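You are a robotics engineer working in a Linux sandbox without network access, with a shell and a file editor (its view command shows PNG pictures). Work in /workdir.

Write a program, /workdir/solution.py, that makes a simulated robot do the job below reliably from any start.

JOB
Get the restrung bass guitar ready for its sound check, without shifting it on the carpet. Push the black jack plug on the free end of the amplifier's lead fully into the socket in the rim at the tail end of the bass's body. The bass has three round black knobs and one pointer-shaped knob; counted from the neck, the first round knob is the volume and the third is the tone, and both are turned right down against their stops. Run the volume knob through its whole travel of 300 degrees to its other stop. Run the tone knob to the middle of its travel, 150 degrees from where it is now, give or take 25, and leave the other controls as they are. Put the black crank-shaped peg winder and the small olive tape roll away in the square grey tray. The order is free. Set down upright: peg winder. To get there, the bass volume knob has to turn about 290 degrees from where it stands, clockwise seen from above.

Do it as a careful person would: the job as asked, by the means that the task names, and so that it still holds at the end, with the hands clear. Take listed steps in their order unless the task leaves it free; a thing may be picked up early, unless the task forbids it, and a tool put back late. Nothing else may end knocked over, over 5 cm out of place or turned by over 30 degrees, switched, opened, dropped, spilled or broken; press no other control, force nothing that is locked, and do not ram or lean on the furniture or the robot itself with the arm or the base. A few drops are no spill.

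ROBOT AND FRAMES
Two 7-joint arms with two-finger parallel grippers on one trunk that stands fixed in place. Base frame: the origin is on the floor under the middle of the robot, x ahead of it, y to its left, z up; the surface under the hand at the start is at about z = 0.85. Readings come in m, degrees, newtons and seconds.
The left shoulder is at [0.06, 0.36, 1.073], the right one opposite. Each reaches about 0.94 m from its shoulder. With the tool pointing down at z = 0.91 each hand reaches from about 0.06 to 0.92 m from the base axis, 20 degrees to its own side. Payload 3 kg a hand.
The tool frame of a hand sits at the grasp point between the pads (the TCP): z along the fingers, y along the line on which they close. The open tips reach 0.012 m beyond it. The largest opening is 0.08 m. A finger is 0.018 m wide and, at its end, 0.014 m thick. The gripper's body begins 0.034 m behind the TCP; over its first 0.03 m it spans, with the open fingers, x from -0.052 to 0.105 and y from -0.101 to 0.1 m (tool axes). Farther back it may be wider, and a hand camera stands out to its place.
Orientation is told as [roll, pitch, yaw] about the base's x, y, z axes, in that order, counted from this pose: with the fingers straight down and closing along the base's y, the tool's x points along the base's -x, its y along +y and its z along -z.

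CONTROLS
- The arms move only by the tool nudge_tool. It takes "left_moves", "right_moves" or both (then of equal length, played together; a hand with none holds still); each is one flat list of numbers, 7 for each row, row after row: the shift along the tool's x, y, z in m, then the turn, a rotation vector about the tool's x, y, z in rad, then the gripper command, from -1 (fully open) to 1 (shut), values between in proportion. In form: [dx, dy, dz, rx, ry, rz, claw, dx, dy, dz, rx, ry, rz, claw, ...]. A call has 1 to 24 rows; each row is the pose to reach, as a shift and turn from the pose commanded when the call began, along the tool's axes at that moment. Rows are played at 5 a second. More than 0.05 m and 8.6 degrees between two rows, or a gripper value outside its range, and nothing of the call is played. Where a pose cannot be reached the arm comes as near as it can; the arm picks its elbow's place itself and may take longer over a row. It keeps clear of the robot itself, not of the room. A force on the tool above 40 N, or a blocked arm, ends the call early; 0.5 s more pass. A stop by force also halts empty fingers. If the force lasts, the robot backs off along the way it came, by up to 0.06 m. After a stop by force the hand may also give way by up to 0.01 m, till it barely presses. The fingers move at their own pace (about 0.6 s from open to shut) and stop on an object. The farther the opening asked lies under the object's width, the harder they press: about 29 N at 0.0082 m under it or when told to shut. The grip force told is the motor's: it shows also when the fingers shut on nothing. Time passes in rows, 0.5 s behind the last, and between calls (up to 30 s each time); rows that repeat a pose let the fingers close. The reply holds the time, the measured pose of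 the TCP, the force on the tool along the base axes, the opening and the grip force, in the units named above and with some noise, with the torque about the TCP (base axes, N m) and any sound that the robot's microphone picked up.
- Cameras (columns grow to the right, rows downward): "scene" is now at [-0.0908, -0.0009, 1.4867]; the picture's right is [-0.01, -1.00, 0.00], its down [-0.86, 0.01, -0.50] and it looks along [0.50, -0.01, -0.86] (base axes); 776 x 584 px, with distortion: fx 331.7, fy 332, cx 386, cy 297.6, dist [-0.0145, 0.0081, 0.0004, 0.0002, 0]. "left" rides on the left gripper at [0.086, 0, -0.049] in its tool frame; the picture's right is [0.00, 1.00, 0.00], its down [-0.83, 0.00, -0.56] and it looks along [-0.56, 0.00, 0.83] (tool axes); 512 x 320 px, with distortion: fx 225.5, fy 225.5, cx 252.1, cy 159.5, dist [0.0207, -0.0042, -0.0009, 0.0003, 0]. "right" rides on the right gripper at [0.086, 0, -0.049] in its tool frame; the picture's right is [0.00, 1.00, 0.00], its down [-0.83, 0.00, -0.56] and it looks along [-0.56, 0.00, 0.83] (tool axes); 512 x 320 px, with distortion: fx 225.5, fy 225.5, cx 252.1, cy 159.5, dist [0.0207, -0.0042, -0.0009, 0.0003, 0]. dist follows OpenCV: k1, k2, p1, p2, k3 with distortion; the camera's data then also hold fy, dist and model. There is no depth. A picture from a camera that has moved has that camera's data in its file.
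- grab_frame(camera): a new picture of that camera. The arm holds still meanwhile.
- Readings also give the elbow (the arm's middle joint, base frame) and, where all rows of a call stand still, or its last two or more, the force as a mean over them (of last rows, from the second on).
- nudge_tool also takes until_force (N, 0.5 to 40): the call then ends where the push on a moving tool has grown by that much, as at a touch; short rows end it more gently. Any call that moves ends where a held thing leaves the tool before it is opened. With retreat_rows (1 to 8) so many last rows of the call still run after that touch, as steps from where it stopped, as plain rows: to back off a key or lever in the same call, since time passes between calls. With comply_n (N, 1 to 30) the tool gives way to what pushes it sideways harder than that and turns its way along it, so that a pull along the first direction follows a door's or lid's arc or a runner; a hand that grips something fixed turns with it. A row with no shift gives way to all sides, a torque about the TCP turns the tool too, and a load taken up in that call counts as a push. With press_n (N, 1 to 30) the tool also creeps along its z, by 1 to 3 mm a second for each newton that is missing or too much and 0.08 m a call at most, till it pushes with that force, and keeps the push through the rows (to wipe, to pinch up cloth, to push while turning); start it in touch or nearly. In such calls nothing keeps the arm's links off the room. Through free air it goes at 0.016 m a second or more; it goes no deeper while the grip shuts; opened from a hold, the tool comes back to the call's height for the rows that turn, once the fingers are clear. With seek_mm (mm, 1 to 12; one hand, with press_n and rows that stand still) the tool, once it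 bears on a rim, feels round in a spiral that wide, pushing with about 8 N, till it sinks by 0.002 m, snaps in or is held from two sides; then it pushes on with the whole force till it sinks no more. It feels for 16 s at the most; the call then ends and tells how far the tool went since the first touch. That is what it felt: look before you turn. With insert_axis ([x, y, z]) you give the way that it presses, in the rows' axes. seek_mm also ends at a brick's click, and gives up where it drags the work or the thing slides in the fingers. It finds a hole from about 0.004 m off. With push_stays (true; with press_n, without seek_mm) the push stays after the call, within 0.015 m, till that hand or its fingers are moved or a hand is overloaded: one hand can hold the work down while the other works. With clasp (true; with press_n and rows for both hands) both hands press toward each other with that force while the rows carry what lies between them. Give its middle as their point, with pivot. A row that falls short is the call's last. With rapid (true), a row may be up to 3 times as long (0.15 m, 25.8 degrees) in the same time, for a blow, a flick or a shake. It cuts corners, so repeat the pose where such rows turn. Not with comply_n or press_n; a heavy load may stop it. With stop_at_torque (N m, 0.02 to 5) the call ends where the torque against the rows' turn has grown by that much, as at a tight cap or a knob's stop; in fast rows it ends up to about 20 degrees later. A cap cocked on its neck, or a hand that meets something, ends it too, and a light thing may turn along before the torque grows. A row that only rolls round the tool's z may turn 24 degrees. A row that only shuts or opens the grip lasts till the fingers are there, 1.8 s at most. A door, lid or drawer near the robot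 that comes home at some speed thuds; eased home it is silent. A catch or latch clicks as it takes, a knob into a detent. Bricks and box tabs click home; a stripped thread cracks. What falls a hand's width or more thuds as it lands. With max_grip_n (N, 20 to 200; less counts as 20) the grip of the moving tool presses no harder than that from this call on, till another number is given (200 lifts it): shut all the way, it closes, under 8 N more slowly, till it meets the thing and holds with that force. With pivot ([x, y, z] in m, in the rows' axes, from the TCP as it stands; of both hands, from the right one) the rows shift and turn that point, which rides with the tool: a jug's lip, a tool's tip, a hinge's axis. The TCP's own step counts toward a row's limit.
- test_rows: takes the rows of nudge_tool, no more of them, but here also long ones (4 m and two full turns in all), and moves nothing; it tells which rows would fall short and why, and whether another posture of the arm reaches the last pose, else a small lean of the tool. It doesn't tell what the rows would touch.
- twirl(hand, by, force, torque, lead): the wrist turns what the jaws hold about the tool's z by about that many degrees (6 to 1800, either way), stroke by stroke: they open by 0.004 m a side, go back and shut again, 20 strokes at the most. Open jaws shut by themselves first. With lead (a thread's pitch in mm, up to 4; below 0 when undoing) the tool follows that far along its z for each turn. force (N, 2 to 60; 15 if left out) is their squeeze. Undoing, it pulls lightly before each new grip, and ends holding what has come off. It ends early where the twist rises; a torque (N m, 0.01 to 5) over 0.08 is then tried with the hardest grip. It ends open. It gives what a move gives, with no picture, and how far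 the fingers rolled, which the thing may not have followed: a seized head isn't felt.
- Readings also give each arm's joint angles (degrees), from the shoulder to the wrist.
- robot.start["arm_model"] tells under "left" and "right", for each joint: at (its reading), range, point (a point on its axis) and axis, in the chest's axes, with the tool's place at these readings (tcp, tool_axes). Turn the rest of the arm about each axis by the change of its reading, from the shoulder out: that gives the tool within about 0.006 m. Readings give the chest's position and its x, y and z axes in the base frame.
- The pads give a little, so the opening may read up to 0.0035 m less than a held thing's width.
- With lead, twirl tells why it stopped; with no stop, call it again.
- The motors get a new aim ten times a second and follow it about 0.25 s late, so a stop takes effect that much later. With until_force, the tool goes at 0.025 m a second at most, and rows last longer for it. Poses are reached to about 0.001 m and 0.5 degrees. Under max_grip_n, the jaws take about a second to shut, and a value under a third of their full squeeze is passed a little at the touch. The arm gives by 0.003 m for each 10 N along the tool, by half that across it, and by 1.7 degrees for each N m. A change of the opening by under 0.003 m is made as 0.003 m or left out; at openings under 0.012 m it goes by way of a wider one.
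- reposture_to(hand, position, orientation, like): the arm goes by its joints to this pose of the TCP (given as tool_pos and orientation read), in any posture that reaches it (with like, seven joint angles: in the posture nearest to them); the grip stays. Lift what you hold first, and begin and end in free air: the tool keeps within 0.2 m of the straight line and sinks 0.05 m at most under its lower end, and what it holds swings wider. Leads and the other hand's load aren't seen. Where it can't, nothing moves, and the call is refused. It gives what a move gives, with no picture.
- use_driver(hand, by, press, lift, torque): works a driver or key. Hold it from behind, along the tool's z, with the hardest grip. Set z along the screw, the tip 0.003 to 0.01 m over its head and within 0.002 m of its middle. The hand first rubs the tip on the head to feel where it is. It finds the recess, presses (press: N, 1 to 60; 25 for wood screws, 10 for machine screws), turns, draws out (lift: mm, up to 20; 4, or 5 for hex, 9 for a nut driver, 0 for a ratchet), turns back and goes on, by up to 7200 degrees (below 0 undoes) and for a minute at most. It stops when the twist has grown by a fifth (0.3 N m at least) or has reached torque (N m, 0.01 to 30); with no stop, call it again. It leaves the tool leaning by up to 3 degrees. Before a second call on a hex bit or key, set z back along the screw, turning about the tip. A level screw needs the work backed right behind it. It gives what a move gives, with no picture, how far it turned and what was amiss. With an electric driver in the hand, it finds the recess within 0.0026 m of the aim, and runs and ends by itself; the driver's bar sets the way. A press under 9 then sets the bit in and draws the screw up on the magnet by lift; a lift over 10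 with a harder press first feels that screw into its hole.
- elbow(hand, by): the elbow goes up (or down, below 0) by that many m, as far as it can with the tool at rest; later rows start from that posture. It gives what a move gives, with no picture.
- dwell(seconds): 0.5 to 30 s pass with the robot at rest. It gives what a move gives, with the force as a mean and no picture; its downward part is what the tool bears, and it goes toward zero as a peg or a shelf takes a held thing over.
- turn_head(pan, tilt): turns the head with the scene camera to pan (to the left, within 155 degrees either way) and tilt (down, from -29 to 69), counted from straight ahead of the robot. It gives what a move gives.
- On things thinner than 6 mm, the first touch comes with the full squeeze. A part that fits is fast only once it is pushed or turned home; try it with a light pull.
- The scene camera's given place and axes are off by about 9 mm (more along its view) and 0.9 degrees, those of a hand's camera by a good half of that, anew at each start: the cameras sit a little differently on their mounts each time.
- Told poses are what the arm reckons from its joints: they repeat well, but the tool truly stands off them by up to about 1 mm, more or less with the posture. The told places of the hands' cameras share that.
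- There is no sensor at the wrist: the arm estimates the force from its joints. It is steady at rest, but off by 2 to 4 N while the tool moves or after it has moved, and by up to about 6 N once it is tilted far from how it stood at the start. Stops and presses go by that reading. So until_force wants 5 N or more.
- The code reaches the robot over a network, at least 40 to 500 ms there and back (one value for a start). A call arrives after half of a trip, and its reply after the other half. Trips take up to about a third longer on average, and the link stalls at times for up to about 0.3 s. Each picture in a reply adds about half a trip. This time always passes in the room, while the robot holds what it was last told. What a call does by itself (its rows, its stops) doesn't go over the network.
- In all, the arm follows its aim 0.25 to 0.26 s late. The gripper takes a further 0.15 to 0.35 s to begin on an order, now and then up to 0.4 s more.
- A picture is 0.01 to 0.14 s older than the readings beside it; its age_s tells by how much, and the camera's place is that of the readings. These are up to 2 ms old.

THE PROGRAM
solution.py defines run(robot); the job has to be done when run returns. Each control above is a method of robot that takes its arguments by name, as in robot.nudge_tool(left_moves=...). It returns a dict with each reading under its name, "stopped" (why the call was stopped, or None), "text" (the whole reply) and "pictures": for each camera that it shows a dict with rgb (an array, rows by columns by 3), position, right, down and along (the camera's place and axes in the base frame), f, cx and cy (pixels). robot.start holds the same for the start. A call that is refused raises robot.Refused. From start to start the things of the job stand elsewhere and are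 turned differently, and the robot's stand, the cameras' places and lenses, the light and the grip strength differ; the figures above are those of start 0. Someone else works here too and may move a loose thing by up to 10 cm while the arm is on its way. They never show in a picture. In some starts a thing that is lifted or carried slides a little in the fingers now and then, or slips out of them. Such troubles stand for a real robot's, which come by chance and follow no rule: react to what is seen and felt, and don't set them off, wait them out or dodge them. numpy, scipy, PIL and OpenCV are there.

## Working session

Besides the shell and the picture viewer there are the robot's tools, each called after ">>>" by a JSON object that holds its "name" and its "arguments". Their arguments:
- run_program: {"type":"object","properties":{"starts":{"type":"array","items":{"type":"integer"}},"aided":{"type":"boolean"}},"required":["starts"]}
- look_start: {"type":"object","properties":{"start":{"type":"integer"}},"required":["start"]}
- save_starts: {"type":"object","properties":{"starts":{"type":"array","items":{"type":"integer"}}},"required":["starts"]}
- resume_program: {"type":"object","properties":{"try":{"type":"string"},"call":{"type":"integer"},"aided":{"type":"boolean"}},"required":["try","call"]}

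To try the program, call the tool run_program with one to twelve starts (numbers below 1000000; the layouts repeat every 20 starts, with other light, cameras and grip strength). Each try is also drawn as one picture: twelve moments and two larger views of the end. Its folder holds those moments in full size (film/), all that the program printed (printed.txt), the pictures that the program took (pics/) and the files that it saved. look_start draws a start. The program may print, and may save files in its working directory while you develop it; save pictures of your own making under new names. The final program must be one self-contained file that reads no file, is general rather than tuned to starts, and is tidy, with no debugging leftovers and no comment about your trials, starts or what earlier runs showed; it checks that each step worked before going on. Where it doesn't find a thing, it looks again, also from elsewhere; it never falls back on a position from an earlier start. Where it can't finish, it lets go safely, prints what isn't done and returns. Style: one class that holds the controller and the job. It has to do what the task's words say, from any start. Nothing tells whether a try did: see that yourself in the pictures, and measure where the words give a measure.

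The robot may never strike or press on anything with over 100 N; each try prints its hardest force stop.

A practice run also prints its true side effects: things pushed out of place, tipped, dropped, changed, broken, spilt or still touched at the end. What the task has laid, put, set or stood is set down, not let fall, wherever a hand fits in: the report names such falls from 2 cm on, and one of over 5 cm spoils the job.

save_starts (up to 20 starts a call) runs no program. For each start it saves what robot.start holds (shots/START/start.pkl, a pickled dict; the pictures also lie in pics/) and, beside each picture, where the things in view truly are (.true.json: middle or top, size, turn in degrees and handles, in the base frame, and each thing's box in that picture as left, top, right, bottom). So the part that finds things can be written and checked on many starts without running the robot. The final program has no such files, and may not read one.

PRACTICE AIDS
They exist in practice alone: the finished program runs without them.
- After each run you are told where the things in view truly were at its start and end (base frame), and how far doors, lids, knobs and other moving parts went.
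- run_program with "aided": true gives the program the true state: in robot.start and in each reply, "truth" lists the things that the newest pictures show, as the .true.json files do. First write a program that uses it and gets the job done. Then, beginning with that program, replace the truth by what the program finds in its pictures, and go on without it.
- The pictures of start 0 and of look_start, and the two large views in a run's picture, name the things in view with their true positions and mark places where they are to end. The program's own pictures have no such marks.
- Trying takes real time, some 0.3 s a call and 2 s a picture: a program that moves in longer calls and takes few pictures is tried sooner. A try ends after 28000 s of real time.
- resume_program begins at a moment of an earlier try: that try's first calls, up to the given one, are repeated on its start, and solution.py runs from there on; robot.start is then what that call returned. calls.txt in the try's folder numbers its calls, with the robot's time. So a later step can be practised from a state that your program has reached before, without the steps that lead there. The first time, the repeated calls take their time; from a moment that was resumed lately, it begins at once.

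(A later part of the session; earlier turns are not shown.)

```bash
cd /workdir/dev; cat src/d_job.py
```

```text
    # Looking about

    def snap(self):
        picture = self.robot.grab_frame(camera="right")["pictures"]["right"]
        return self.add_view(picture, self.state["right_finger_gap"])

    def look_from(self, place, axes):
        self.opening["right"] = OPEN
        self.travel(np.array(place, float), axes)
        return self.snap()

    def look_at(self, place, distance, unlike=None):
        """A picture of a place from a safe pose, turned away from a yaw that has been tried."""
        options = list(product(np.arange(0, 360, 20), (0, -15), (0, 0.05)))
        poses = [(place + facing(yaw, pitch) @ [back, 0, -distance], facing(yaw, pitch)) for yaw, pitch, back in options]
        now = self.lean_and_yaw(*self.pose())[1]
        cost = self.hazard(poses, OPEN, self.obstacles()) + [
            abs(wrapped(yaw - now)) / 180 - pitch / 20 + 10 * back + 3 * (unlike is not None and abs(wrapped(yaw - unlike)) < 60)
            for yaw, pitch, back in options]
        return self.look_from(*poses[cost.argmin()])

    def seek(self, name, views, middle, reach):
        """Find a thing in the views and note it; true if it is there."""
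        models = {"tape": [TAPE], "winder": [WINDER], "tray": [TRAY], "plug": [PLUG], "bass": [KNOBS],
                  "amplifier": [AMPLIFIER]}[name]
        thing = self.find(models, views, (*middle[:2], max(BENCH, middle[-1])), reach, self.things.get(name))
        if thing.quality > GOOD_FIT - 0.15 * (name == "amplifier"):
            self.note(name, thing, views)
            return True
        return False

    def note(self, name, thing, views):
        """Remember where a thing stands, on the bench or on the tray's floor."""
        if name in ("tape", "winder") and "tray" in self.things:
            height = BENCH + TRAY_FLOOR * (self.room_in_tray(thing.place[None]) > 0)
            if abs(height - thing.place[2]) > 0.001:
                thing = self.fit(thing.model, views, (*thing.place[:2], height, thing.yaw))
        self.things[name] = thing

    def survey(self, names):
        """Look over the bench for these things, from more places for as long as one is missing."""
        self.opening["right"] = OPEN
        views, missing = [], list(names)
        for stations in (SURVEY, FARTHER_SURVEY):
            new = [self.look_from(place, facing(*angles)) for place, angles in stations]
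            views += new
            if self.wood is None:
                self.learn_wood(views)
                self.calibrate(views)
            missing = [name for name in missing if not self.seek(name, views, (0.6, -0.3 if name == "bass" else -0.58), 0.4)]
            if not missing:
                break

    def search(self, name):
        """Find a thing anew: from two sides of where it should be, else all over the bench."""
        last = self.things.get(name)
        if last:
            for distance, reach in ((0.14, 0.1), (0.22, 0.22)):
                views = [self.look_at(last.place, distance)]
                views.append(self.look_at(last.place, distance, self.lean_and_yaw(*self.pose())[1]))
                if name in ("tape", "winder") and "tray" in self.things and self.room_in_tray(last.place[None]) > -0.03:
                    self.seek("tray", views, self.things["tray"].place, 0.12)
                if self.seek(name, views, last.place, reach):
                    return
            del self.things[name]
        self.survey([name])
        if name not in self.things:
            raise RuntimeError(f"the {name} is not to be seen")

    def still_there(self, name, view):
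        """Update a thing from a new view; false if it has moved, or has had to be searched for."""
        old = self.things[name]
        new = self.fit(old.model, [view], (*old.place, old.yaw))
        if new.quality > max(GOOD_FIT, old.quality - 0.2) and np.linalg.norm(new.place - old.place) < 0.007:
            self.things[name] = new
            return True
        if not self.seek(name, [view], old.place, 0.14):
            if self.held:
                return None
            self.search(name)
            return False
        new = self.things[name]
        return (new.model is old.model and np.linalg.norm(new.place - old.place) < 0.007
                and abs(wrapped(new.yaw - old.yaw, new.model.symmetry or 1)) < 15)

    # Putting the winder and the tape away

    def room_in_tray(self, points):
        """How far these points are, at the least, inside the tray's walls."""
        tray = self.things["tray"]
        return (TRAY_HALF - TRAY_WALL - abs((points - tray.place) @ tray.axes)[..., :2]).min((-1, -2))

    def is_stowed(self, name):
        thing = self.things[name]
        foot = thing.place + thing.axes @ thing.model.parts[0].mean(0)
        return thing.model in (TAPE, WINDER) and self.room_in_tray(foot[None]) > 0.003

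    def approach(self, grasp, back, lift):
        """The poses that lead to a grasp: high up, then just clear of the thing."""
        place, axes = grasp
        above = place + axes @ [0, 0, -lift]
        hover = above + axes @ [back, 0, 0] * [1, 1, 0]
        return [(np.array([*hover[:2], max(CRUISE, hover[2] + 0.02)]), axes), (above, axes), grasp]

    def grasps(self, name):
        """Ways to take a standing thing, each with its cost, the best first."""
        thing, obstacles = self.things[name], self.obstacles([name])
        opening = (TAPE_WIDTH if name == "tape" else HANDLE_WIDTH) + 0.016
        tips = block((-0.009, 0.009), (-opening / 2 - 0.014, opening / 2 + 0.014), (0.012,))
        plans = []
        for pitch in (0, -8, -15, 12, 24):
            options = list(product(thing.yaw + np.arange(0, 360, 15), (0, -10, 10) if name == "tape" else (0,), (0, 0.07)))
            paths = []
            for yaw, roll, back in options:
                axes = facing(yaw, pitch, roll)
                height = 0.003 - (tips @ axes[2]).min() if name == "tape" else HANDLE_GRIP
                paths.append(self.approach((thing.place + height * UP, axes), back, 0.024 if name == "tape" else 0.034))
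            poses = [pose for hover, above, grasp in paths
                     for pose in (hover, ((hover[0] + above[0]) / 2, above[1]), above, grasp)]
            costs = self.hazard(poses, opening, obstacles).reshape(-1, 4).max(1)
            offset = (thing.place - paths[0][2][0]) @ facing(thing.yaw, pitch)
            further = self.spots(name, offset, facing(thing.yaw, pitch).T @ thing.axes, pitch, coarse=True)[0].cost
            for (yaw, roll, back), path, cost in zip(options, paths, costs):
                askew = abs(np.cos(np.radians(yaw - thing.yaw))) if name == "winder" else 0
                cost += further + askew + (abs(pitch) + 2 * abs(roll)) / 20 + 5 * back
                plans.append(SimpleNamespace(cost=cost, path=path, pitch=pitch, yaw=yaw, opening=opening))
        return sorted(plans, key=lambda plan: plan.cost)

    def spots(self, name, offset, attitude, pitch, coarse=False):
        """Poses that set a thing down in the tray, given how it sits in the tool frame, the best first."""
        tray, model = self.things["tray"], TAPE if name == "tape" else WINDER
        other = self.things.get("winder" if name == "tape" else "tape")
        shared = other is not None and self.room_in_tray(other.place[None]) > 0
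        points = np.vstack([part[::len(part) // 12 + 1] for part in model.parts]) @ attitude.T + offset
        grid = np.linspace(-0.03, 0.03, 5 if coarse else 11)
        bases = block(grid, grid, (TRAY_FLOOR,)) @ tray.axes.T + tray.place
        poses = [(base - axes @ offset, axes) for yaw in tray.yaw + np.arange(0, 360, 30 if coarse else 15)
                 for axes in [facing(yaw, pitch)] for base in bases]
        outlines = np.array([points @ axes.T + place for place, axes in poses])
        room = self.room_in_tray(outlines)
        if shared:
            apart = outlines[:, :, None, :2] - (np.vstack(other.model.parts)[::3] @ other.axes.T + other.place)[:, :2]
            room = np.minimum(room, np.linalg.norm(apart, axis=3).min((1, 2)) - 0.004)
        fitting = np.flatnonzero(room > min(0.006, room.max() - 0.002))
        poses, room = [poses[k] for k in fitting], room[fitting]
        opening = (TAPE_WIDTH if name == "tape" else HANDLE_WIDTH) + 0.008
        costs = self.hazard(poses, opening, self.obstacles([name])) + 10 * ramp(room, 0.016, 0) ** 2
        now = self.lean_and_yaw(*self.pose())[1]
        for k, (place, axes) in enumerate([] if coarse else poses):
            costs[k] += abs(self.lean_and_yaw(place, axes)[1] - now) / 120
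            if not shared:
                costs[k] -= (60 if name == "tape" else 120) * np.linalg.norm((place + axes @ offset - tray.place)[:2])
        return [SimpleNamespace(cost=costs[k], pose=poses[k]) for k in costs.argsort()[:8]]

    def lower(self, pose, force=8):
        """Move to a pose gently; true unless something is in the way."""
        return any(self.go(pose, step=0.005, until_force=force) for _ in range(2))

    def take(self, name, plan, width, squeeze):
        """Follow a plan to a thing, looking on the way, and shut the fingers on it; true if it is held."""
        hover, above, grasp = plan.path
        planned = self.things[name].place
        if not self.still_there(name, self.look_from(*hover)):
            return False
        self.opening["right"] = plan.opening
        self.go((above[0] + self.things[name].place - planned, above[1]), step=0.02)
        seen = self.things[name]
        new = self.fit(seen.model, [self.snap()], (*seen.place, seen.yaw))
        if new.quality > GOOD_FIT - 0.2 and np.linalg.norm(new.place - seen.place) < 0.005:
            if self.lower((grasp[0] + seen.place - planned, grasp[1])):
                self.grip(0, max_grip_n=squeeze)
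                if self.gripping(width):
                    self.held = name
                    return True
                self.grip(plan.opening)
        self.go((above[0] + seen.place - planned, above[1]), (hover[0], hover[1]), step=0.02)
        return False

    def let_go(self, width):
        """Open the fingers a little and draw them back."""
        self.grip(width + 0.008)
        self.held = None
        place, axes = self.pose()
        self.go((place + axes @ [0, 0, -0.035], axes), step=0.012)

    def stow(self, name, plan):
        """One try at carrying a standing thing to the tray and setting it down there."""
        width = TAPE_WIDTH if name == "tape" else HANDLE_WIDTH
        if not self.take(name, plan, width, 20 if name == "tape" else 200):
            return
        thing, (place, axes) = self.things[name], self.pose()
        upright = facing(plan.yaw, plan.pitch)
        offset = (thing.place - place) @ upright * [1, 0, 1]
        attitude = upright.T @ thing.axes
        self.rise(place[2] - thing.place[2] + BENCH + CARRY, step=0.012)
        for _ in range(3):
            if not self.gripping(width):
                break
            spots = self.spots(name, offset, attitude, plan.pitch)
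            place, axes = next((spot for spot in spots if self.in_reach(spot.pose)), spots[0]).pose
            planned = self.things["tray"].place
            if not self.travel(place + (CARRY - TRAY_FLOOR) * UP, axes) or not self.gripping(width):
                continue
            view = self.snap()
            self.hide(view, (np.vstack(thing.model.parts) @ attitude.T * 1.15 + offset) @ axes.T + self.pose()[0])
            there = self.still_there("tray", view)
            if there is None:
                break
            if there:
                self.go((place + self.things["tray"].place - planned + 0.014 * UP, axes), step=0.008)
                self.go((place + self.things["tray"].place - planned - 0.001 * UP, axes), step=0.003, until_force=7)
                break
        self.put_down(width, offset, attitude)

    def put_down(self, width, offset, attitude):
        """Let go of the load on whatever is under it, and note where it should now be."""
        name, (place, axes) = self.held, self.pose()
        base = place + axes @ offset
        if self.gripping(width) and base[2] > BENCH + TRAY_FLOOR + 0.012:
            self.go((place + (BENCH - base[2]) * UP, axes), step=0.003, until_force=7)
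        self.let_go(width)
        thing = self.things[name]
        thing.axes = axes @ attitude
        thing.yaw = heading(thing.axes[:, 0])
        thing.axes = turned(thing.yaw * UP)
        thing.place = np.array([*base[:2], BENCH + TRAY_FLOOR * (self.room_in_tray(base[None]) > 0)])

    def tidy(self):
        for name in ("tray", "tape", "winder"):
            if name not in self.things:
                self.search(name)
        for _ in range(10):
            plans = {name: self.grasps(name) for name in ("tape", "winder") if not self.is_stowed(name)}
            if not plans:
                return
            name = min(plans, key=lambda key: plans[key][0].cost + 3.5 * (key == "winder"))
            plan = next((plan for plan in plans[name][:10] if self.in_reach(*plan.path)), None)
            if plan is None:
                raise RuntimeError(f"the {name} is out of reach")
            self.stow(name, plan)
            self.search(name)
        raise RuntimeError("the winder and the tape are not both in the tray")

    # The knobs

    def read_knobs(self):
        """Look at the knobs from two sides: note where the bass is, and return each knob's place and index line."""
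        for _ in range(3):
            if "bass" not in self.things:
                self.search("bass")
            bass = self.things["bass"]
            above = bass.place + bass.axes @ [-0.004, 0.042, 0.12]
            views = [self.look_from(above, facing(bass.yaw + yaw)) for yaw in (-25, 155)]
            rough = self.fit(KNOBS, views, (*bass.place, bass.yaw))
            caps = {name: self.fit(CAP, views, (*rough.place + rough.axes @ cap, 0), (0, 1, 2))
                    for name, cap in CAPS.items()}
            if min(cap.quality for cap in caps.values()) > GOOD_FIT:
                break
            self.search("bass")
        else:
            raise RuntimeError("the knobs are not to be seen")
        rough.yaw = wrapped(heading(caps["volume"].place - caps["tone"].place) - heading(CAPS["volume"]))
        rough.axes = turned(rough.yaw * UP)
        rough.place = np.array([*caps["tone"].place[:2], BENCH])
        self.things["bass"] = rough
        angles, radii = np.meshgrid(np.radians(np.arange(360)), np.linspace(0.0092, 0.0118, 6))
        ring = np.stack([radii * np.cos(angles), radii * np.sin(angles), np.full_like(radii, -0.0005)], -1)
        for cap in caps.values():
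            points = cap.place + ring @ self.bass_top().T
            lines = np.min([self.sample(view, self.evidence(view, "cap"), points).mean(0) for view in views], axis=0)
            cap.line = np.convolve(np.tile(lines, 3), np.hanning(17), "same")[360:720].argmax()
        return caps

    def bass_top(self):
        """The axes of the bass's top, which slopes up towards the neck."""
        slope = np.degrees(np.arctan2(CAPS["volume"][2] - CAPS["tone"][2], CAPS["volume"][1]))
        return self.things["bass"].axes @ turned([slope, 0, 0])

    def turn_knob(self, cap, yaws, angle, to_stop):
        """Turn a knob clockwise in strokes between two yaws; true if it met its stop."""
        top, stopped = self.bass_top(), False
        seat = cap.place + 0.001 * top[:, 2]
        first = yaws[0] if angle > 0 else yaws[1]
        self.travel(seat + 0.03 * top[:, 2], top @ facing(first))
        self.grip(KNOB_WIDTH + 0.009)
        if not self.lower((seat, top @ facing(first))):
            raise RuntimeError("the fingers do not get round the knob")
        count = int(np.ceil(abs(angle) / (yaws[0] - yaws[1])))
        strokes = [(angle / count, 7.5, {})] * count if abs(angle) > 1 else []
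        for stroke, pace, options in strokes + [(30, 1.5, {"stop_at_torque": 0.15})] * to_stop:
            self.go((seat, top @ facing(first)))
            self.grip(0, max_grip_n=20)
            if not self.gripping(KNOB_WIDTH):
                self.grip(KNOB_WIDTH + 0.009)
                break
            rolls = np.radians(np.linspace(0, stroke, int(np.ceil(abs(stroke) / pace)) + 1)[1:])
            stopped = not self.nudge([(0, 0, 0, 0, 0, roll) for roll in rolls], **options)
            self.grip(KNOB_WIDTH + 0.009)
            if stopped:
                break
        self.go((seat + 0.03 * top[:, 2], self.pose()[1]), step=0.015)
        return stopped

    def set_knobs(self):
        caps = self.read_knobs()
        zero = {name: cap.line for name, cap in caps.items()}
        tone, volume, at_stop = 0, 0, False
        for _ in range(4):
            if abs(tone - 150) > 8:
                self.turn_knob(caps["tone"], (116, 41), 150 - tone, False)
            if not (at_stop and volume > 290):
                at_stop = self.turn_knob(caps["volume"], (140, 69), max(282 - volume, 0), True)
            caps = self.read_knobs()
            tone, volume = ((zero[name] - caps[name].line + 30) % 360 - 30 for name in ("tone", "volume"))
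            if abs(tone - 150) <= 8 and at_stop and volume > 290:
                return
        raise RuntimeError(f"the volume is turned by {volume} degrees and the tone by {tone}")

    # The plug

    def hold_bass(self):
        """Press on the bare top of the body with the left hand, so that the plug cannot push the bass away."""
        bass = self.things["bass"]
        spot, axes = bass.place + bass.axes @ BARE_TOP + 0.012 * UP, facing(0)
        self.opening["left"] = 0
        if not self.go((spot + 0.15 * UP, axes), (spot + 0.015 * UP, axes), hand="left"):
            raise RuntimeError("the left hand does not get to the bass")
        for _ in range(3):
            self.go((spot - 0.008 * UP, axes), hand="left", step=0.003, until_force=6)
            if self.pose("left")[0][2] < spot[2] + 0.004:
                break
        self.nudge(np.zeros((8, 6)), "left", press_n=20, push_stays=True)
        if self.state["left_contact_force"][2] < 10:
            raise RuntimeError("the left hand does not bear on the bass")

    def look_at_socket(self, offsets):
        bass = self.things["bass"]
        socket, yaw = bass.place + bass.axes @ SOCKET_PLACE, bass.yaw + SOCKET_YAW
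        views = []
        for turn, pitch, height in offsets:
            place = socket + turned((yaw + turn) * UP) @ [-0.035, 0, height]
            if views:
                self.go((place, facing(yaw + turn, pitch)))
            else:
                self.opening["right"] = OPEN
                self.travel(place, facing(yaw + turn, pitch))
            views.append(self.snap())
        return socket, yaw, views

    def find_socket(self):
        """The socket's mouth, and axes whose x runs into it."""
        for offsets in ([(20, -5, 0.06), (-20, -12, 0.045)], [(0, -10, 0.07), (35, -10, 0.05)]):
            socket, yaw, views = self.look_at_socket(offsets)
            ring = self.fit(SOCKET, views, (*socket, yaw), (0, 1))
            if ring.quality > GOOD_FIT:
                return ring.place, ring.axes @ turned([0, -SOCKET_RISE, 0])
            self.read_knobs()
        raise RuntimeError("the socket is not to be seen")

    def inspect_plug(self):
        """Look at the loose plug from opposite sides, which also sharpens the camera's calibration."""
        if "plug" not in self.things:
            self.search("plug")
        plug = self.things["plug"]
        yaw = wrapped(plug.yaw + 90 - 120, 180) + 120
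        views = [self.look_from(plug.place + 0.11 * UP, facing(yaw - turn)) for turn in (0, 180)]
        self.calibrate(views)
        if not self.seek("plug", views, plug.place, 0.12):
            self.search("plug")

    def take_plug(self):
        """Take the plug by its barrel; return the place of its tip in the tool frame, or None."""
        plug = self.things["plug"]
        grasp = plug.place + plug.axes @ [-0.0122, 0, 0.0137], facing(plug.yaw)
        plan = SimpleNamespace(path=self.approach(grasp, 0, 0.02), opening=0.028)
        if not self.take("plug", plan, 2 * BARREL_RADIUS, 200):
            return None
        plug, place = self.things["plug"], self.pose()[0]
        return np.array([-((plug.place - place) @ plug.axes)[0] - PIN_LENGTH, 0, place[2] - BENCH - BARREL_RADIUS])

    def insert(self, tip, mouth, socket_axes):
        """Carry the plug to the socket and push it home; true if it went in all the way."""
        way, axes = socket_axes[:, 0], socket_axes @ FINGERS_DOWN
        width = 2 * BARREL_RADIUS

        def at(depth):
            return mouth + depth * way - axes @ tip, axes

        def depth():
            place, now = self.pose()
            return (place + now @ tip - mouth) @ way
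        place, now = self.pose()
        self.snap()
        self.go((place + 0.02 * UP, now), step=0.01)
        if not self.gripping(width):
            return False
        self.go((at(-0.03)[0] + 0.008 * UP, axes), at(-0.012), step=0.02)
        if not self.gripping(width):
            return False
        self.snap()
        self.go(at(-0.004), step=0.004)
        self.go(at(PIN_LENGTH), step=0.004, until_force=8)
        if depth() < 0.012:
            self.nudge(np.zeros((3, 6)), press_n=10, seek_mm=6, insert_axis=[-1, 0, 0])
        if depth() < 0.012:
            return False
        self.nudge(np.zeros((12, 6)), press_n=24, insert_axis=[-1, 0, 0])
        return depth() > PIN_LENGTH - 0.002

    def plug_in(self):
        for attempt in range(6):
            self.inspect_plug()
            if attempt == 0:
                self.hold_bass()
            mouth, socket_axes = self.find_socket()
            tip = self.take_plug()
            if tip is None:
                continue
            done = self.insert(tip, mouth, socket_axes)
            self.let_go(2 * BARREL_RADIUS)
            self.look_at_socket([(-50, 0, 0.06), (40, 0, 0.06)])
            if done:
                self.rise(BENCH + 0.25, "left")
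                return
        raise RuntimeError("the plug is not home in the socket")

    # The job

    def run(self):
        self.go((np.array([0.42, 0.3, 1.28]), facing(0)), hand="left")
        self.survey(["amplifier", "bass", "plug", "tray", "tape", "winder"])
        for what, step in (("putting the winder and the tape away", self.tidy), ("setting the knobs", self.set_knobs),
                           ("plugging the lead in", self.plug_in)):
            try:
                step()
            except (RuntimeError, self.robot.Refused) as trouble:
                print(f"Not done: {what}: {trouble}")
        self.rise(BENCH + 0.25)
        self.rise(BENCH + 0.25, "left")


def run(robot):
    SoundCheck(robot).run()
```

```bash
cd /workdir/dev; cat src/z_debug.py; cat off.py; cat lg.sh ed.py; cat t6.py; ls /workdir/runs /workdir
```

```text
# ---- development logging
import functools, time as _time
_LOGGED="seek still_there take stow search check grasps read_knobs turn_knob find_socket take_plug insert hold_bass stand_up plug_is_home plug_in_hand".split()
def _f(x):
    if isinstance(x, SimpleNamespace):
        d=vars(x)
        if 'quality' in d: return 'Thing(%s %.0f q%.2f c%.0f%s%s)'%(np.round(x.place,4).tolist(),x.yaw,x.quality,x.cover,' line %d'%x.line if 'line' in d else '',' LYING' if getattr(x.model,'lying',None) is not None else '')
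        if 'rgb' in d: return 'view'
        if 'path' in d: return 'Plan(%s)'%{k:np.round(v,3).tolist() for k,v in d.items() if k in('cost','pitch','yaw')}
        if 'pose' in d: return 'Spot(%.2f %s)'%(x.cost,np.round(x.pose[0],3).tolist())
        return 'ns'
    if isinstance(x,np.ndarray): return str(np.round(x,4).tolist()) if x.size<7 else 'arr'
    if isinstance(x,dict): return '{'+', '.join('%s:%s'%(k,_f(v)) for k,v in x.items())+'}'
    if isinstance(x,(list,tuple)): return '['+', '.join(_f(v) for v in x[:3])+']'
    return '%.4g'%x if isinstance(x,float) else str(x)
def _wrap(name):
    fn=getattr(SoundCheck,name)
    @functools.wraps(fn)
    def g(self,*a,**k):
        r=fn(self,*a,**k)
        LOG.write('%7.1f %s(%s) -> %s\n'%(self.state['clock'],name,_f(a[:1]) if name in('take','seek','still_there','stow','search','check','grasps','spots','turn_knob') else '',_f(r[:1] if name in('grasps','spots') else r))); 
        if name in('seek','still_there','take') and a[0] in self.things: LOG.write('           = %s\n'%_f(self.things[a[0]]))
        LOG.flush(); return r
    setattr(SoundCheck,name,g)
for _n in _LOGGED:
    if hasattr(SoundCheck,_n): _wrap(_n)
class _Spy:
    def __init__(s,r): s.r=r; s.start=r.start; s.Refused=r.Refused; s.n=0
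    def __getattr__(s,n):
        def f(**k):
            d=getattr(s.r,n)(**k); s.n+=1
            h='left' if 'left_moves' in k else 'right'
            o={a:b for a,b in k.items() if 'moves' not in a}
            extra=[l for l in d['text'].split('\n') if not l.startswith(('clock','left_','right_','chest','head pan','right joints allow','left joints allow'))] if n!='grab_frame' else []
            if n=='nudge_tool': LOG.write('   #%d %s %s %s F%s M%s gap %s %s %s\n'%(s.n,h[0],d[h+'_tool_pos'],d[h+'_orientation'],d[h+'_contact_force'],d[h+'_moment'][2],d[h+'_finger_gap'],o or '',' || '.join(extra)))
            else: LOG.write('   #%d %s %s\n'%(s.n,n,' || '.join(extra)[:150]))
            if 'truth' in d and n=='grab_frame':
                LOG.write('        truth '+'; '.join('%s %s %s %s'%(t['name'].split()[-2],t['centre'],t.get('yaw'),t.get('tilt')) for t in d['truth'] if t['name'] in('peg winder','olive masking tape roll','grey tray','black jack plug') and 'centre' in t)+'\n')
            LOG.flush(); return d
        return f
def run(robot):
    global LOG
    LOG=open('log.txt','w')
    job=SoundCheck(_Spy(robot)); job.run(); LOG.write('END %s\n'%job.state['clock']); LOG.close()
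import sys,time,importlib; sys.path.insert(0,'/workdir/dev'); sys.path.insert(0,'/workdir')
from ds import *
import types,numpy as np,cv2
S=types.ModuleType('S'); exec(''.join(open('/workdir/dev/src/'+f).read() for f in ('a_head.py','b_move.py','c_see.py','d_job.py')),S.__dict__)
def new():
    return S.SoundCheck(types.SimpleNamespace(start={'right_tool_pos':[0.55,-0.45,1.15],'right_orientation':[0,15,90],'right_finger_gap':0.08}))
def off(s):
    T=truth(s); o=np.array(T['bass tone knob']['centre'])-[0.684,-0.187,0.898]; return (o/0.05).round()*0.05
def job(s,names='s0 s1 s2 s3'):
    j=new(); V={n:j.add_view(pic(s,n),0.08) for n in 's0 s1 s2 s3 k0 k1 j0 j1 p0 p1 w0 w1 t0 g0'.split()}
    sv=[V[n] for n in names.split()]; j.calibrate(sv); j.learn_wood(sv[:4]); return j,V,sv
from geo import load
import glob,re
from mont import mont
def runjob(run):
    j=new(); fs=sorted(glob.glob(f'/workdir/runs/{run}/pics/*_right.png'))[1:]; gaps={}; g=0.08
    for l in open(f'/workdir/runs/{run}/log.txt'):
        m=re.match(r'\s+#(\d+) r .* gap ([\d.]+)',l)
        if m: g=float(m[2])
        m=re.match(r'\s+#(\d+) grab',l)
        if m: gaps[int(m[1])]=g
    num=lambda f:int(f.split('/')[-1][:3])
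    sv=[j.add_view(load(f),0.08) for f in fs[:5]]; j.learn_wood(sv); j.calibrate(sv)
    V={n:j.add_view(load(f),g) for f,(n,g) in zip(fs,gaps.items())}
    return j,V,sv
def draw(j,v,ths,im=None,z=1):
    im=cv2.resize(v.rgb if im is None else im,None,fx=z,fy=z,interpolation=cv2.INTER_CUBIC)
    for t in ths:
        for p in t.model.parts: cv2.polylines(im,[cv2.convexHull((((j.project(v,p@t.axes.T+t.place)+.5)*z-.5)*16).astype(np.int32))],True,(255,0,0),1,shift=4)
    return im
#!/bin/bash
# lg.sh run [pattern] : compact log
grep -v -E '^\s+(#[0-9]+ (grab_frame|test_rows every)|truth)' /workdir/runs/$1/log.txt | sed -e 's/the force on the tool changed by as much as was asked; the commanded.*/FORCE/' -e 's/the torque grew by.*/TORQUE/' -e 's/, /,/g' | cut -c1-${W:-170}
def rep(f,a,b,n=1):
    p='/workdir/dev/src/'+f; s=open(p).read()
    assert s.count(a)>=1 and (n==0 or s.count(a)==n),(f,a[:60],s.count(a))
    open(p,'w').write(s.replace(a,b))
def method(f,name,new):
    import re
    p='/workdir/dev/src/'+f; s=open(p).read()
    a=s.index('    def %s('%name); m=re.search(r'\n(    def |    @|    # [A-Z]|\ndef )',s[a+5:]); b=a+5+m.start()+1 if m else len(s)
    open(p,'w').write(s[:a]+new.strip('\n')+('\n\n' if new else '')+s[b:])
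from off import *
from scipy.ndimage import median_filter
def profile(j,views,place,top):
    angles,radii=np.meshgrid(np.radians(np.arange(0,360,2)),np.linspace(0.009,0.012,4))
    ring=np.stack([radii*np.cos(angles),radii*np.sin(angles),np.full_like(radii,-0.0005)],-1)
    tot=0
    for v in views:
        b=j.sample(v,v.rgb[...,2].astype(np.float32),place+ring@top.T)
        ridge=b-np.maximum(np.roll(b,8,1),np.roll(b,-8,1))
        tot=tot+np.sort(ridge,0)[:3].mean(0)/b.max()
    return tot
def show(tag,j,views,o):
    out=tag
    top=S.turned([4.5,0,0])
    rough=j.find([S.KNOBS],views,o,0.02)
    for n,c in S.CAPS.items():
        cap=j.fit(S.CAP,views,(*rough.place+rough.axes@c,0),(0,1,2)); p=profile(j,views,cap.place,top); k=p.argmax()
        rest=p[np.abs(S.wrapped((np.arange(180)-k)*2))>20].max()
        out+=' | %s %d %.2f/%.2f'%(n[0],2*k,p[k],rest)
    print(out)
for s in sorted(RUNS)[::2]+[21]:
    j,V,sv=job(s); show(str(s),j,[V['k0'],V['k1']],off(s)+[0.684,-0.1865,0.85])
for run,o in (('011_start41',[0.686,-0.1365,0.85]),('011_start58',[0.684,-0.1865,0.85]),('010_start40',[0.684,-0.1865,0.85])):
    j,V,sv=runjob(run); K=list(V)
    for a in re.findall(r'(\s+#\d+ grab_frame[^#]*?read_knobs)',open(f'../runs/{run}/log.txt').read())[:3]:
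        i=K.index(int(re.match(r'\s+#(\d+)',a)[1])); show(run,j,[V[K[i-1]],V[K[i]]],np.array(o))
/workdir:
__pycache__
dev
pics
runs
shots
solution.py
start0

/workdir/runs:
002_start0
003_start0
004_start0
005_start0
006_start0
007_start0
008_start20
008_start21
008_start22
008_start23
008_start24
008_start25
008_start26
008_start27
008_start28
008_start29
009_start30
009_start31
009_start32
009_start33
009_start34
009_start35
009_start36
009_start37
009_start38
009_start39
010_start40
011_start41
011_start58
```

```bash
cd /workdir/dev; ./lg.sh 011_start41 | grep -n -E "read_knobs|turn_knob" | head; W=150 ./lg.sh 011_start41 | awk '/read_knobs/{c++} c>=1 && c<3' | head -110
```

```text
314:  348.0 read_knobs() -> {volume:Thing([0.6758,-0.0518,0.9122] 0 q0.79 c215 line 167),boost:Thing([0.6854,-0.0948,0.9086] 0 q0.85 c202 line 307),tone:Thing([0.6851,-0.1378
327:  370.4 turn_knob([Thing([0.6851,-0.1378,0.9054] 0 q0.76 c196 line 325)]) -> False
353:  421.9 turn_knob([Thing([0.6758,-0.0518,0.9122] 0 q0.79 c215 line 167)]) -> False
358:  434.1 read_knobs() -> {volume:Thing([0.6767,-0.0519,0.9124] 0 q0.80 c219 line 150),boost:Thing([0.6862,-0.0949,0.909] 0 q0.86 c209 line 307),tone:Thing([0.6858,-0.1376,
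383:  480.0 turn_knob([Thing([0.6767,-0.0519,0.9124] 0 q0.80 c219 line 150)]) -> True
389:  493.5 read_knobs() -> {volume:Thing([0.6785,-0.0507,0.9123] 0 q0.79 c222 line 30),boost:Thing([0.6877,-0.0938,0.909] 0 q0.87 c211 line 308),tone:Thing([0.6872,-0.1364,0
410:  528.8 turn_knob([Thing([0.6785,-0.0507,0.9123] 0 q0.79 c222 line 30)]) -> True
416:  542.3 read_knobs() -> {volume:Thing([0.6801,-0.0494,0.9124] 0 q0.80 c219 line 30),boost:Thing([0.6893,-0.0926,0.9089] 0 q0.86 c207 line 308),tone:Thing([0.6887,-0.1352,
437:  576.8 turn_knob([Thing([0.6801,-0.0494,0.9124] 0 q0.80 c219 line 30)]) -> True
443:  590.6 read_knobs() -> {volume:Thing([0.6812,-0.0485,0.9124] 0 q0.81 c223 line 30),boost:Thing([0.6905,-0.0916,0.9091] 0 q0.87 c211 line 308),tone:Thing([0.6901,-0.1341,
  348.0 read_knobs() -> {volume:Thing([0.6758,-0.0518,0.9122] 0 q0.79 c215 line 167),boost:Thing([0.6854,-0.0948,0.9086] 0 q0.85 c202 line 307),tone:T
   #252 r [0.685,-0.1404,0.9367] [-2.0,-3.8,116.0] F[-1.7,0.6,0.7] M-0.2 gap 0.08  
   #253 r [0.6851,-0.1406,0.9366] [-2.1,-3.8,116.0] F[-2.0,0.3,0.5] M-0.21 gap 0.0351  
   #254 r [0.685,-0.1378,0.9065] [-2.2,-4.3,116.1] F[0.4,-0.7,1.8] M0.0 gap 0.0351 {'until_force': 8} 
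   #255 r [0.685,-0.1378,0.9063] [-2.0,-3.8,116.6] F[0.9,-0.4,1.2] M-0.01 gap 0.0351  
   #256 r [0.6839,-0.1382,0.9061] [-1.8,-3.8,116.6] F[-3.4,-2.4,1.0] M-0.03 gap 0.025 {'max_grip_n': 20} 
   #257 r [0.6836,-0.1381,0.9062] [3.4,-2.5,41.1] F[-3.9,-2.4,1.8] M-0.04 gap 0.025  
   #258 r [0.6836,-0.1381,0.9062] [3.4,-2.5,41.1] F[1.7,-1.0,0.8] M-0.04 gap 0.0351  
   #259 r [0.6869,-0.1387,0.9063] [-2.4,-3.8,116.5] F[-0.1,0.3,-0.7] M0.03 gap 0.0351  
   #260 r [0.6847,-0.1395,0.9061] [-2.0,-3.8,116.3] F[-6.2,-3.9,2.0] M-0.1 gap 0.0257 {'max_grip_n': 20} 
   #261 r [0.6827,-0.1391,0.9061] [3.5,-2.6,41.5] F[-14.4,-5.6,2.8] M-0.05 gap 0.0257  
   #262 r [0.6827,-0.1391,0.9061] [3.5,-2.6,41.6] F[-0.8,0.0,-0.2] M-0.08 gap 0.0347  
   #263 r [0.6891,-0.1396,0.9365] [3.3,-3.0,41.1] F[-1.7,0.1,-0.2] M-0.16 gap 0.0347  
  370.4 turn_knob([Thing([0.6851,-0.1378,0.9054] 0 q0.76 c196 line 325)]) -> False
   #264 r [0.6889,-0.1398,0.9602] [3.2,-3.0,41.0] F[-0.4,-1.0,-1.8] M-0.16 gap 0.0347  
   #265 r [0.675,-0.0541,0.943] [-3.8,-2.9,140.4] F[-0.3,-1.0,0.7] M-0.1 gap 0.0347  
   #266 r [0.6752,-0.0543,0.9433] [-3.8,-2.9,140.4] F[-0.3,-1.0,0.7] M-0.1 gap 0.0347  
   #267 r [0.6757,-0.052,0.913] [-3.3,-3.3,140.3] F[0.8,0.4,1.7] M0.0 gap 0.0347 {'until_force': 8} 
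   #268 r [0.6764,-0.051,0.9132] [-3.4,-2.5,140.3] F[1.0,0.2,0.9] M-0.04 gap 0.0347  
   #269 r [0.6752,-0.0525,0.9129] [-3.2,-2.4,140.2] F[-0.9,-2.9,3.4] M-0.09 gap 0.0254 {'max_grip_n': 20} 
   #270 r [0.6745,-0.0526,0.913] [1.4,-3.8,69.6] F[-6.6,-5.3,1.6] M0.11 gap 0.0254  
   #271 r [0.6745,-0.0527,0.9131] [1.4,-3.8,69.6] F[1.0,-0.3,0.6] M0.09 gap 0.0351  
   #272 r [0.6772,-0.0502,0.9136] [-3.9,-3.0,140.2] F[-1.6,-1.6,-0.6] M-0.09 gap 0.0351  
   #273 r [0.6748,-0.052,0.9132] [-3.3,-2.9,140.1] F[-11.1,-8.6,1.9] M-0.13 gap 0.0242 {'max_grip_n': 20} 
   #274 r [0.6753,-0.0514,0.9134] [1.6,-4.3,69.8] F[-11.6,-6.2,1.0] M0.03 gap 0.0238  
   #275 r [0.6753,-0.0514,0.9134] [1.6,-4.3,69.8] F[-1.4,-0.1,-0.4] M0.05 gap 0.0347  
   #276 r [0.6778,-0.0502,0.9137] [-3.8,-2.8,140.1] F[0.0,-1.6,-0.4] M-0.17 gap 0.0347  
   #277 r [0.6762,-0.0529,0.9128] [-3.3,-2.9,139.9] F[-7.5,-7.0,1.0] M-0.03 gap 0.0257 {'max_grip_n': 20} 
   #278 r [0.6748,-0.0535,0.9129] [1.6,-3.8,69.3] F[-15.4,-10.4,2.9] M-0.11 gap 0.0257  
   #279 r [0.6747,-0.0535,0.913] [1.7,-3.8,69.4] F[-0.7,0.9,-0.3] M-0.14 gap 0.0347  
   #280 r [0.6786,-0.049,0.9139] [-4.4,-2.9,140.6] F[-4.0,-4.3,1.3] M-0.03 gap 0.0351  
   #281 r [0.6758,-0.0528,0.9129] [-3.4,-3.0,140.5] F[-13.6,-9.9,1.3] M0.04 gap 0.025 {'max_grip_n': 20} 
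   #282 r [0.6757,-0.0511,0.9129] [1.5,-4.4,69.7] F[-15.1,-9.8,2.4] M-0.1 gap 0.0238  
   #283 r [0.6757,-0.0511,0.913] [1.5,-4.3,69.8] F[-1.5,-0.5,-0.6] M-0.1 gap 0.0347  
   #284 r [0.6785,-0.0496,0.9141] [-4.3,-2.9,140.0] F[-1.3,-1.8,-0.4] M-0.04 gap 0.0347  
   #285 r [0.6784,-0.055,0.9137] [-3.7,-2.8,140.0] F[-5.8,-10.1,3.5] M-0.02 gap 0.0238 {'max_grip_n': 20} 
   #286 r [0.677,-0.0561,0.9134] [-1.5,-4.0,110.0] F[-14.3,-17.1,4.4] M0.0 gap 0.0238 {'stop_at_torque': 0.15} 
   #287 r [0.677,-0.0562,0.9134] [-1.5,-3.9,110.0] F[-2.0,-0.2,0.6] M-0.08 gap 0.0347  
   #288 r [0.6775,-0.0479,0.9441] [-2.1,-4.3,110.0] F[-1.1,-1.4,-0.1] M-0.34 gap 0.0347  
  421.9 turn_knob([Thing([0.6758,-0.0518,0.9122] 0 q0.79 c215 line 167)]) -> False
   #289 r [0.6776,-0.0487,0.9594] [-2.2,-4.3,110.0] F[-1.2,0.7,1.0] M-0.2 gap 0.08  
   #290 r [0.6814,-0.0956,0.9695] [0.1,0.4,-25.1] F[0.1,2.0,2.0] M-0.01 gap 0.08  
   #292 r [0.6804,-0.0954,0.9704] [0.0,-0.1,133.7] F[0.2,0.4,-0.8] M-0.19 gap 0.08  
   #293 r [0.6805,-0.0954,0.9705] [-0.1,-0.1,155.5] F[0.2,0.7,-0.4] M-0.17 gap 0.08  
  434.1 read_knobs() -> {volume:Thing([0.6767,-0.0519,0.9124] 0 q0.80 c219 line 150),boost:Thing([0.6862,-0.0949,0.909] 0 q0.86 c209 line 307),tone:Th
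   #295 r [0.6771,-0.0547,0.9433] [-3.5,-2.6,139.7] F[-1.2,-1.9,2.6] M-0.13 gap 0.08  
   #296 r [0.6773,-0.055,0.9429] [-3.5,-2.6,139.7] F[-0.8,-2.0,2.5] M-0.13 gap 0.0351  
   #297 r [0.6758,-0.0513,0.9133] [-3.5,-2.6,140.2] F[0.5,0.0,0.5] M0.07 gap 0.0351 {'until_force': 8} 
   #298 r [0.6772,-0.0523,0.9133] [-3.5,-3.3,140.2] F[0.4,1.1,0.4] M-0.06 gap 0.0351  
   #299 r [0.6765,-0.0531,0.9135] [-3.3,-3.3,140.2] F[-4.1,-1.8,1.4] M-0.06 gap 0.0254 {'max_grip_n': 20} 
   #300 r [0.676,-0.0525,0.9145] [1.8,-4.4,74.3] F[-5.8,-2.7,2.5] M0.03 gap 0.025  
   #301 r [0.676,-0.0524,0.9145] [1.8,-4.4,74.3] F[-0.7,-0.9,-0.6] M-0.19 gap 0.0351  
   #302 r [0.6782,-0.0525,0.9126] [-3.6,-2.7,139.7] F[-0.2,-0.3,1.8] M-0.07 gap 0.0351  
   #303 r [0.6776,-0.0535,0.9125] [-3.3,-2.7,139.7] F[-4.7,-3.3,2.3] M-0.07 gap 0.0242 {'max_grip_n': 20} 
   #304 r [0.6759,-0.0521,0.9136] [1.2,-4.0,73.4] F[-4.0,-4.6,2.3] M0.12 gap 0.0254  
   #305 r [0.6758,-0.0521,0.9136] [1.2,-4.0,73.4] F[1.7,-0.9,-0.6] M-0.14 gap 0.0343  
   #306 r [0.6792,-0.0521,0.9118] [-4.0,-3.0,139.9] F[-0.5,2.6,-0.1] M-0.08 gap 0.0343  
   #307 r [0.6781,-0.0535,0.9119] [-3.7,-3.0,139.9] F[-4.5,-0.9,0.3] M-0.06 gap 0.0246 {'max_grip_n': 20} 
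   #308 r [0.676,-0.0525,0.9133] [1.2,-4.5,73.7] F[-12.3,-7.0,2.3] M0.02 gap 0.0254  
   #309 r [0.676,-0.0525,0.9133] [1.2,-4.5,73.7] F[-1.8,-2.3,-1.4] M-0.15 gap 0.0343  
   #310 r [0.6796,-0.0515,0.913] [-3.5,-2.8,139.8] F[-1.8,-0.4,0.7] M-0.01 gap 0.0343  
   #311 r [0.6785,-0.0532,0.9125] [-3.3,-3.0,140.0] F[-8.5,-6.1,1.7] M-0.05 gap 0.0242 {'max_grip_n': 20} 
   #312 r [0.6767,-0.0524,0.9135] [1.5,-4.1,74.1] F[-13.9,-7.9,6.5] M0.23 gap 0.0254  
   #313 r [0.6766,-0.0524,0.9135] [1.5,-4.1,74.1] F[-1.4,-0.5,1.7] M0.0 gap 0.0343  
   #314 r [0.68,-0.051,0.9123] [-4.1,-2.8,139.8] F[-1.3,-0.2,1.2] M-0.07 gap 0.0343  
   #315 r [0.6787,-0.0525,0.9123] [-3.8,-2.8,139.4] F[-5.0,-4.8,1.6] M-0.01 gap 0.0246 {'max_grip_n': 20} 
   #316 r [0.6787,-0.0525,0.9124] [-3.7,-2.7,139.2] F[0.6,-0.8,0.6] M-0.13 gap 0.0246 {'stop_at_torque': 0.15} stopped in row 2 (right hand): TORQUE
   #317 r [0.6787,-0.0525,0.9124] [-3.7,-2.7,139.2] F[0.8,-0.6,0.2] M-0.14 gap 0.0343  
   #318 r [0.677,-0.0544,0.943] [-3.7,-2.7,139.2] F[0.3,-0.4,-0.9] M-0.21 gap 0.0343  
  480.0 turn_knob([Thing([0.6767,-0.0519,0.9124] 0 q0.80 c219 line 150)]) -> True
   #319 r [0.6766,-0.0539,0.9601] [-3.8,-2.7,139.2] F[-1.4,-0.8,0.7] M-0.12 gap 0.08  
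   #320 r [0.6817,-0.0939,0.9696] [0.3,-0.1,-17.8] F[0.5,1.9,0.6] M-0.24 gap 0.08  
   #321 r [0.6825,-0.0964,0.9695] [-0.2,0.1,-24.9] F[-0.3,0.2,2.0] M-0.17 gap 0.08  
   #323 r [0.6813,-0.0952,0.9704] [-0.3,-0.1,133.5] F[-0.4,1.8,0.8] M-0.08 gap 0.08  
   #324 r [0.6815,-0.0954,0.9705] [-0.3,0.0,155.0] F[0.2,-0.4,-0.7] M-0.29 gap 0.08  
```

View /workdir/start0/pics/000_scene.png

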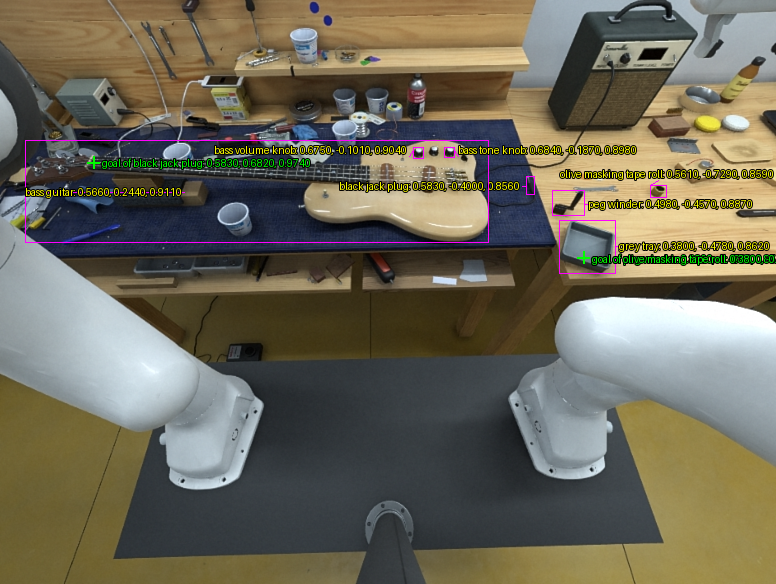

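```bash
cd /workdir/dev; grep -h -o -E "(stopped in row|the force on the tool changed|the torque grew).*" ../runs/01*/log.txt | sed -e 's/[0-9]\+/N/g' | sort | uniq -c; W=150 ./lg.sh 011_start58 | awk '/read_knobs/{c++} c>=1 && c<2' | head -50; grep read_knobs ../runs/011_start58/log.txt | grep -o "line [0-9]*" | xargs
```

```text
      2 stopped in row N (left hand): the force on the tool changed by as much as was asked; the commanded pose now lies on the row's line, as far along as the tool got
     11 stopped in row N (right hand): the force on the tool changed by as much as was asked; the commanded pose now lies on the row's line, as far along as the tool got
      5 stopped in row N (right hand): the torque grew by the amount asked; the commanded pose is now the measured one
  141.0 read_knobs() -> {volume:Thing([0.6732,-0.102,0.9123] 0 q0.81 c232 line 328),boost:Thing([0.6828,-0.145,0.9088] 0 q0.86 c223 line 308),tone:Thi
   #87 r [0.6824,-0.1901,0.9365] [-1.9,-4.2,116.1] F[0.9,-0.7,1.1] M-0.07 gap 0.08  
   #88 r [0.6828,-0.1903,0.9363] [-1.9,-4.2,116.1] F[0.1,0.0,0.2] M-0.09 gap 0.034  
   #89 r [0.6824,-0.1875,0.9075] [-2.0,-4.2,116.1] F[-0.4,0.5,0.6] M-0.12 gap 0.034 {'until_force': 8} 
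   #90 r [0.6825,-0.1892,0.9064] [-1.9,-4.1,116.6] F[0.0,0.4,0.9] M-0.16 gap 0.034  
   #91 r [0.6841,-0.1883,0.9067] [-2.1,-3.7,116.6] F[4.0,0.2,1.3] M-0.14 gap 0.025 {'max_grip_n': 20} 
   #92 r [0.6841,-0.1884,0.9069] [3.3,-3.2,41.5] F[3.4,-0.2,1.0] M-0.12 gap 0.025  
   #93 r [0.6829,-0.1883,0.9071] [3.3,-3.2,41.5] F[-0.4,-0.1,0.6] M-0.11 gap 0.035  
   #94 r [0.6821,-0.1881,0.9072] [-1.5,-4.1,116.5] F[-0.5,0.2,0.5] M-0.13 gap 0.035  
   #95 r [0.6835,-0.1873,0.9075] [-1.6,-4.1,116.4] F[2.4,2.3,0.9] M-0.16 gap 0.0255 {'max_grip_n': 20} 
   #96 r [0.6846,-0.1879,0.9075] [3.4,-3.1,41.3] F[5.0,3.0,-0.7] M-0.21 gap 0.0253  
   #97 r [0.6846,-0.1879,0.9075] [3.4,-3.1,41.3] F[-1.1,-0.2,-0.7] M-0.17 gap 0.0343  
   #98 r [0.681,-0.19,0.9368] [3.7,-2.8,40.7] F[-0.6,-1.1,-1.6] M-0.04 gap 0.0343  
  165.7 turn_knob([Thing([0.6826,-0.1878,0.906] 0 q0.82 c225 line 328)]) -> False
   #99 r [0.6807,-0.1907,0.9593] [3.7,-2.7,40.8] F[0.0,-0.7,-0.2] M-0.05 gap 0.0343  
   #100 r [0.673,-0.1039,0.9429] [-3.0,-2.7,140.5] F[-0.3,-0.2,1.6] M-0.01 gap 0.0343  
   #101 r [0.6732,-0.1042,0.9431] [-3.1,-2.7,140.4] F[0.1,-0.3,1.4] M-0.03 gap 0.0343  
   #102 r [0.6725,-0.1019,0.913] [-3.6,-2.6,140.5] F[-0.6,-0.8,1.9] M0.01 gap 0.0343 {'until_force': 8} 
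   #103 r [0.6738,-0.102,0.9137] [-3.7,-3.3,140.5] F[-0.6,-0.1,2.0] M0.01 gap 0.0343  
   #104 r [0.674,-0.1017,0.9135] [-3.7,-3.3,140.5] F[-1.3,-0.3,1.2] M-0.01 gap 0.0253 {'max_grip_n': 20} 
   #105 r [0.6751,-0.1016,0.9136] [1.6,-4.7,69.3] F[3.0,0.3,0.6] M0.03 gap 0.0253  
   #106 r [0.6739,-0.1017,0.9134] [1.6,-4.7,69.8] F[-0.3,-0.2,-1.0] M-0.03 gap 0.0352  
   #107 r [0.6729,-0.1024,0.9138] [-3.3,-2.8,140.1] F[-0.4,0.8,-0.3] M-0.03 gap 0.0352  
   #108 r [0.6736,-0.1014,0.9132] [-3.2,-2.9,140.2] F[3.4,2.8,-0.6] M0.01 gap 0.0245 {'max_grip_n': 20} 
   #109 r [0.6749,-0.1019,0.9137] [1.8,-4.0,69.4] F[6.2,2.4,0.8] M-0.06 gap 0.0238  
   #110 r [0.6749,-0.1019,0.9137] [1.8,-4.0,69.4] F[-0.8,0.8,0.9] M-0.09 gap 0.0348  
   #111 r [0.6708,-0.1025,0.913] [-3.4,-2.6,140.4] F[-0.3,-1.3,-0.1] M-0.04 gap 0.0348  
   #112 r [0.6723,-0.1007,0.9133] [-3.6,-2.9,140.4] F[3.7,3.8,-0.3] M-0.03 gap 0.0255 {'max_grip_n': 20} 
   #113 r [0.6751,-0.0999,0.9134] [1.0,-4.6,69.7] F[14.5,8.8,0.0] M-0.01 gap 0.0255  
   #114 r [0.6751,-0.0999,0.9133] [1.0,-4.6,69.7] F[-0.5,0.3,0.0] M-0.04 gap 0.0345  
   #115 r [0.6692,-0.1043,0.9133] [-2.6,-3.2,140.5] F[-0.3,-0.1,0.8] M-0.08 gap 0.0345  
   #116 r [0.6717,-0.1012,0.9137] [-3.2,-3.1,140.6] F[9.2,7.7,0.1] M0.08 gap 0.0238 {'max_grip_n': 20} 
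   #117 r [0.6742,-0.1008,0.9143] [1.7,-4.7,69.8] F[17.7,10.7,0.4] M0.12 gap 0.0235  
   #118 r [0.6736,-0.1012,0.9149] [1.7,-4.7,69.9] F[-1.1,-0.1,-0.6] M0.19 gap 0.0345  
   #119 r [0.6692,-0.1049,0.9118] [-2.6,-3.2,140.2] F[-0.4,2.3,1.3] M0.06 gap 0.035  
   #120 r [0.6695,-0.1004,0.9122] [-2.8,-2.8,140.3] F[8.2,11.9,0.3] M-0.03 gap 0.024 {'max_grip_n': 20} 
   #121 r [0.6713,-0.0995,0.9128] [-1.4,-4.3,110.5] F[12.9,16.1,-0.4] M-0.13 gap 0.024 {'stop_at_torque': 0.15} 
   #122 r [0.6713,-0.0995,0.9127] [-1.4,-4.3,110.5] F[-1.6,0.1,-0.5] M-0.22 gap 0.035  
   #123 r [0.6707,-0.1099,0.9417] [-0.8,-4.0,110.0] F[-0.1,0.9,-1.8] M-0.33 gap 0.035  
  223.3 turn_knob([Thing([0.6732,-0.102,0.9123] 0 q0.81 c232 line 328)]) -> False
   #124 r [0.6709,-0.1101,0.9605] [-0.7,-3.7,110.0] F[-0.2,0.5,0.1] M-0.24 gap 0.08  
   #125 r [0.6788,-0.1451,0.9697] [0.0,0.0,-24.9] F[-0.6,0.9,0.0] M-0.18 gap 0.08  
   #127 r [0.6784,-0.1466,0.9699] [-0.1,-0.2,133.9] F[-0.4,-0.5,0.5] M-0.19 gap 0.08  
   #128 r [0.678,-0.1465,0.9699] [0.0,-0.1,155.8] F[-0.9,1.0,-0.5] M0.01 gap 0.08  
line 328 line 308 line 328 line 89 line 308 line 180 line 31 line 308 line 180
```

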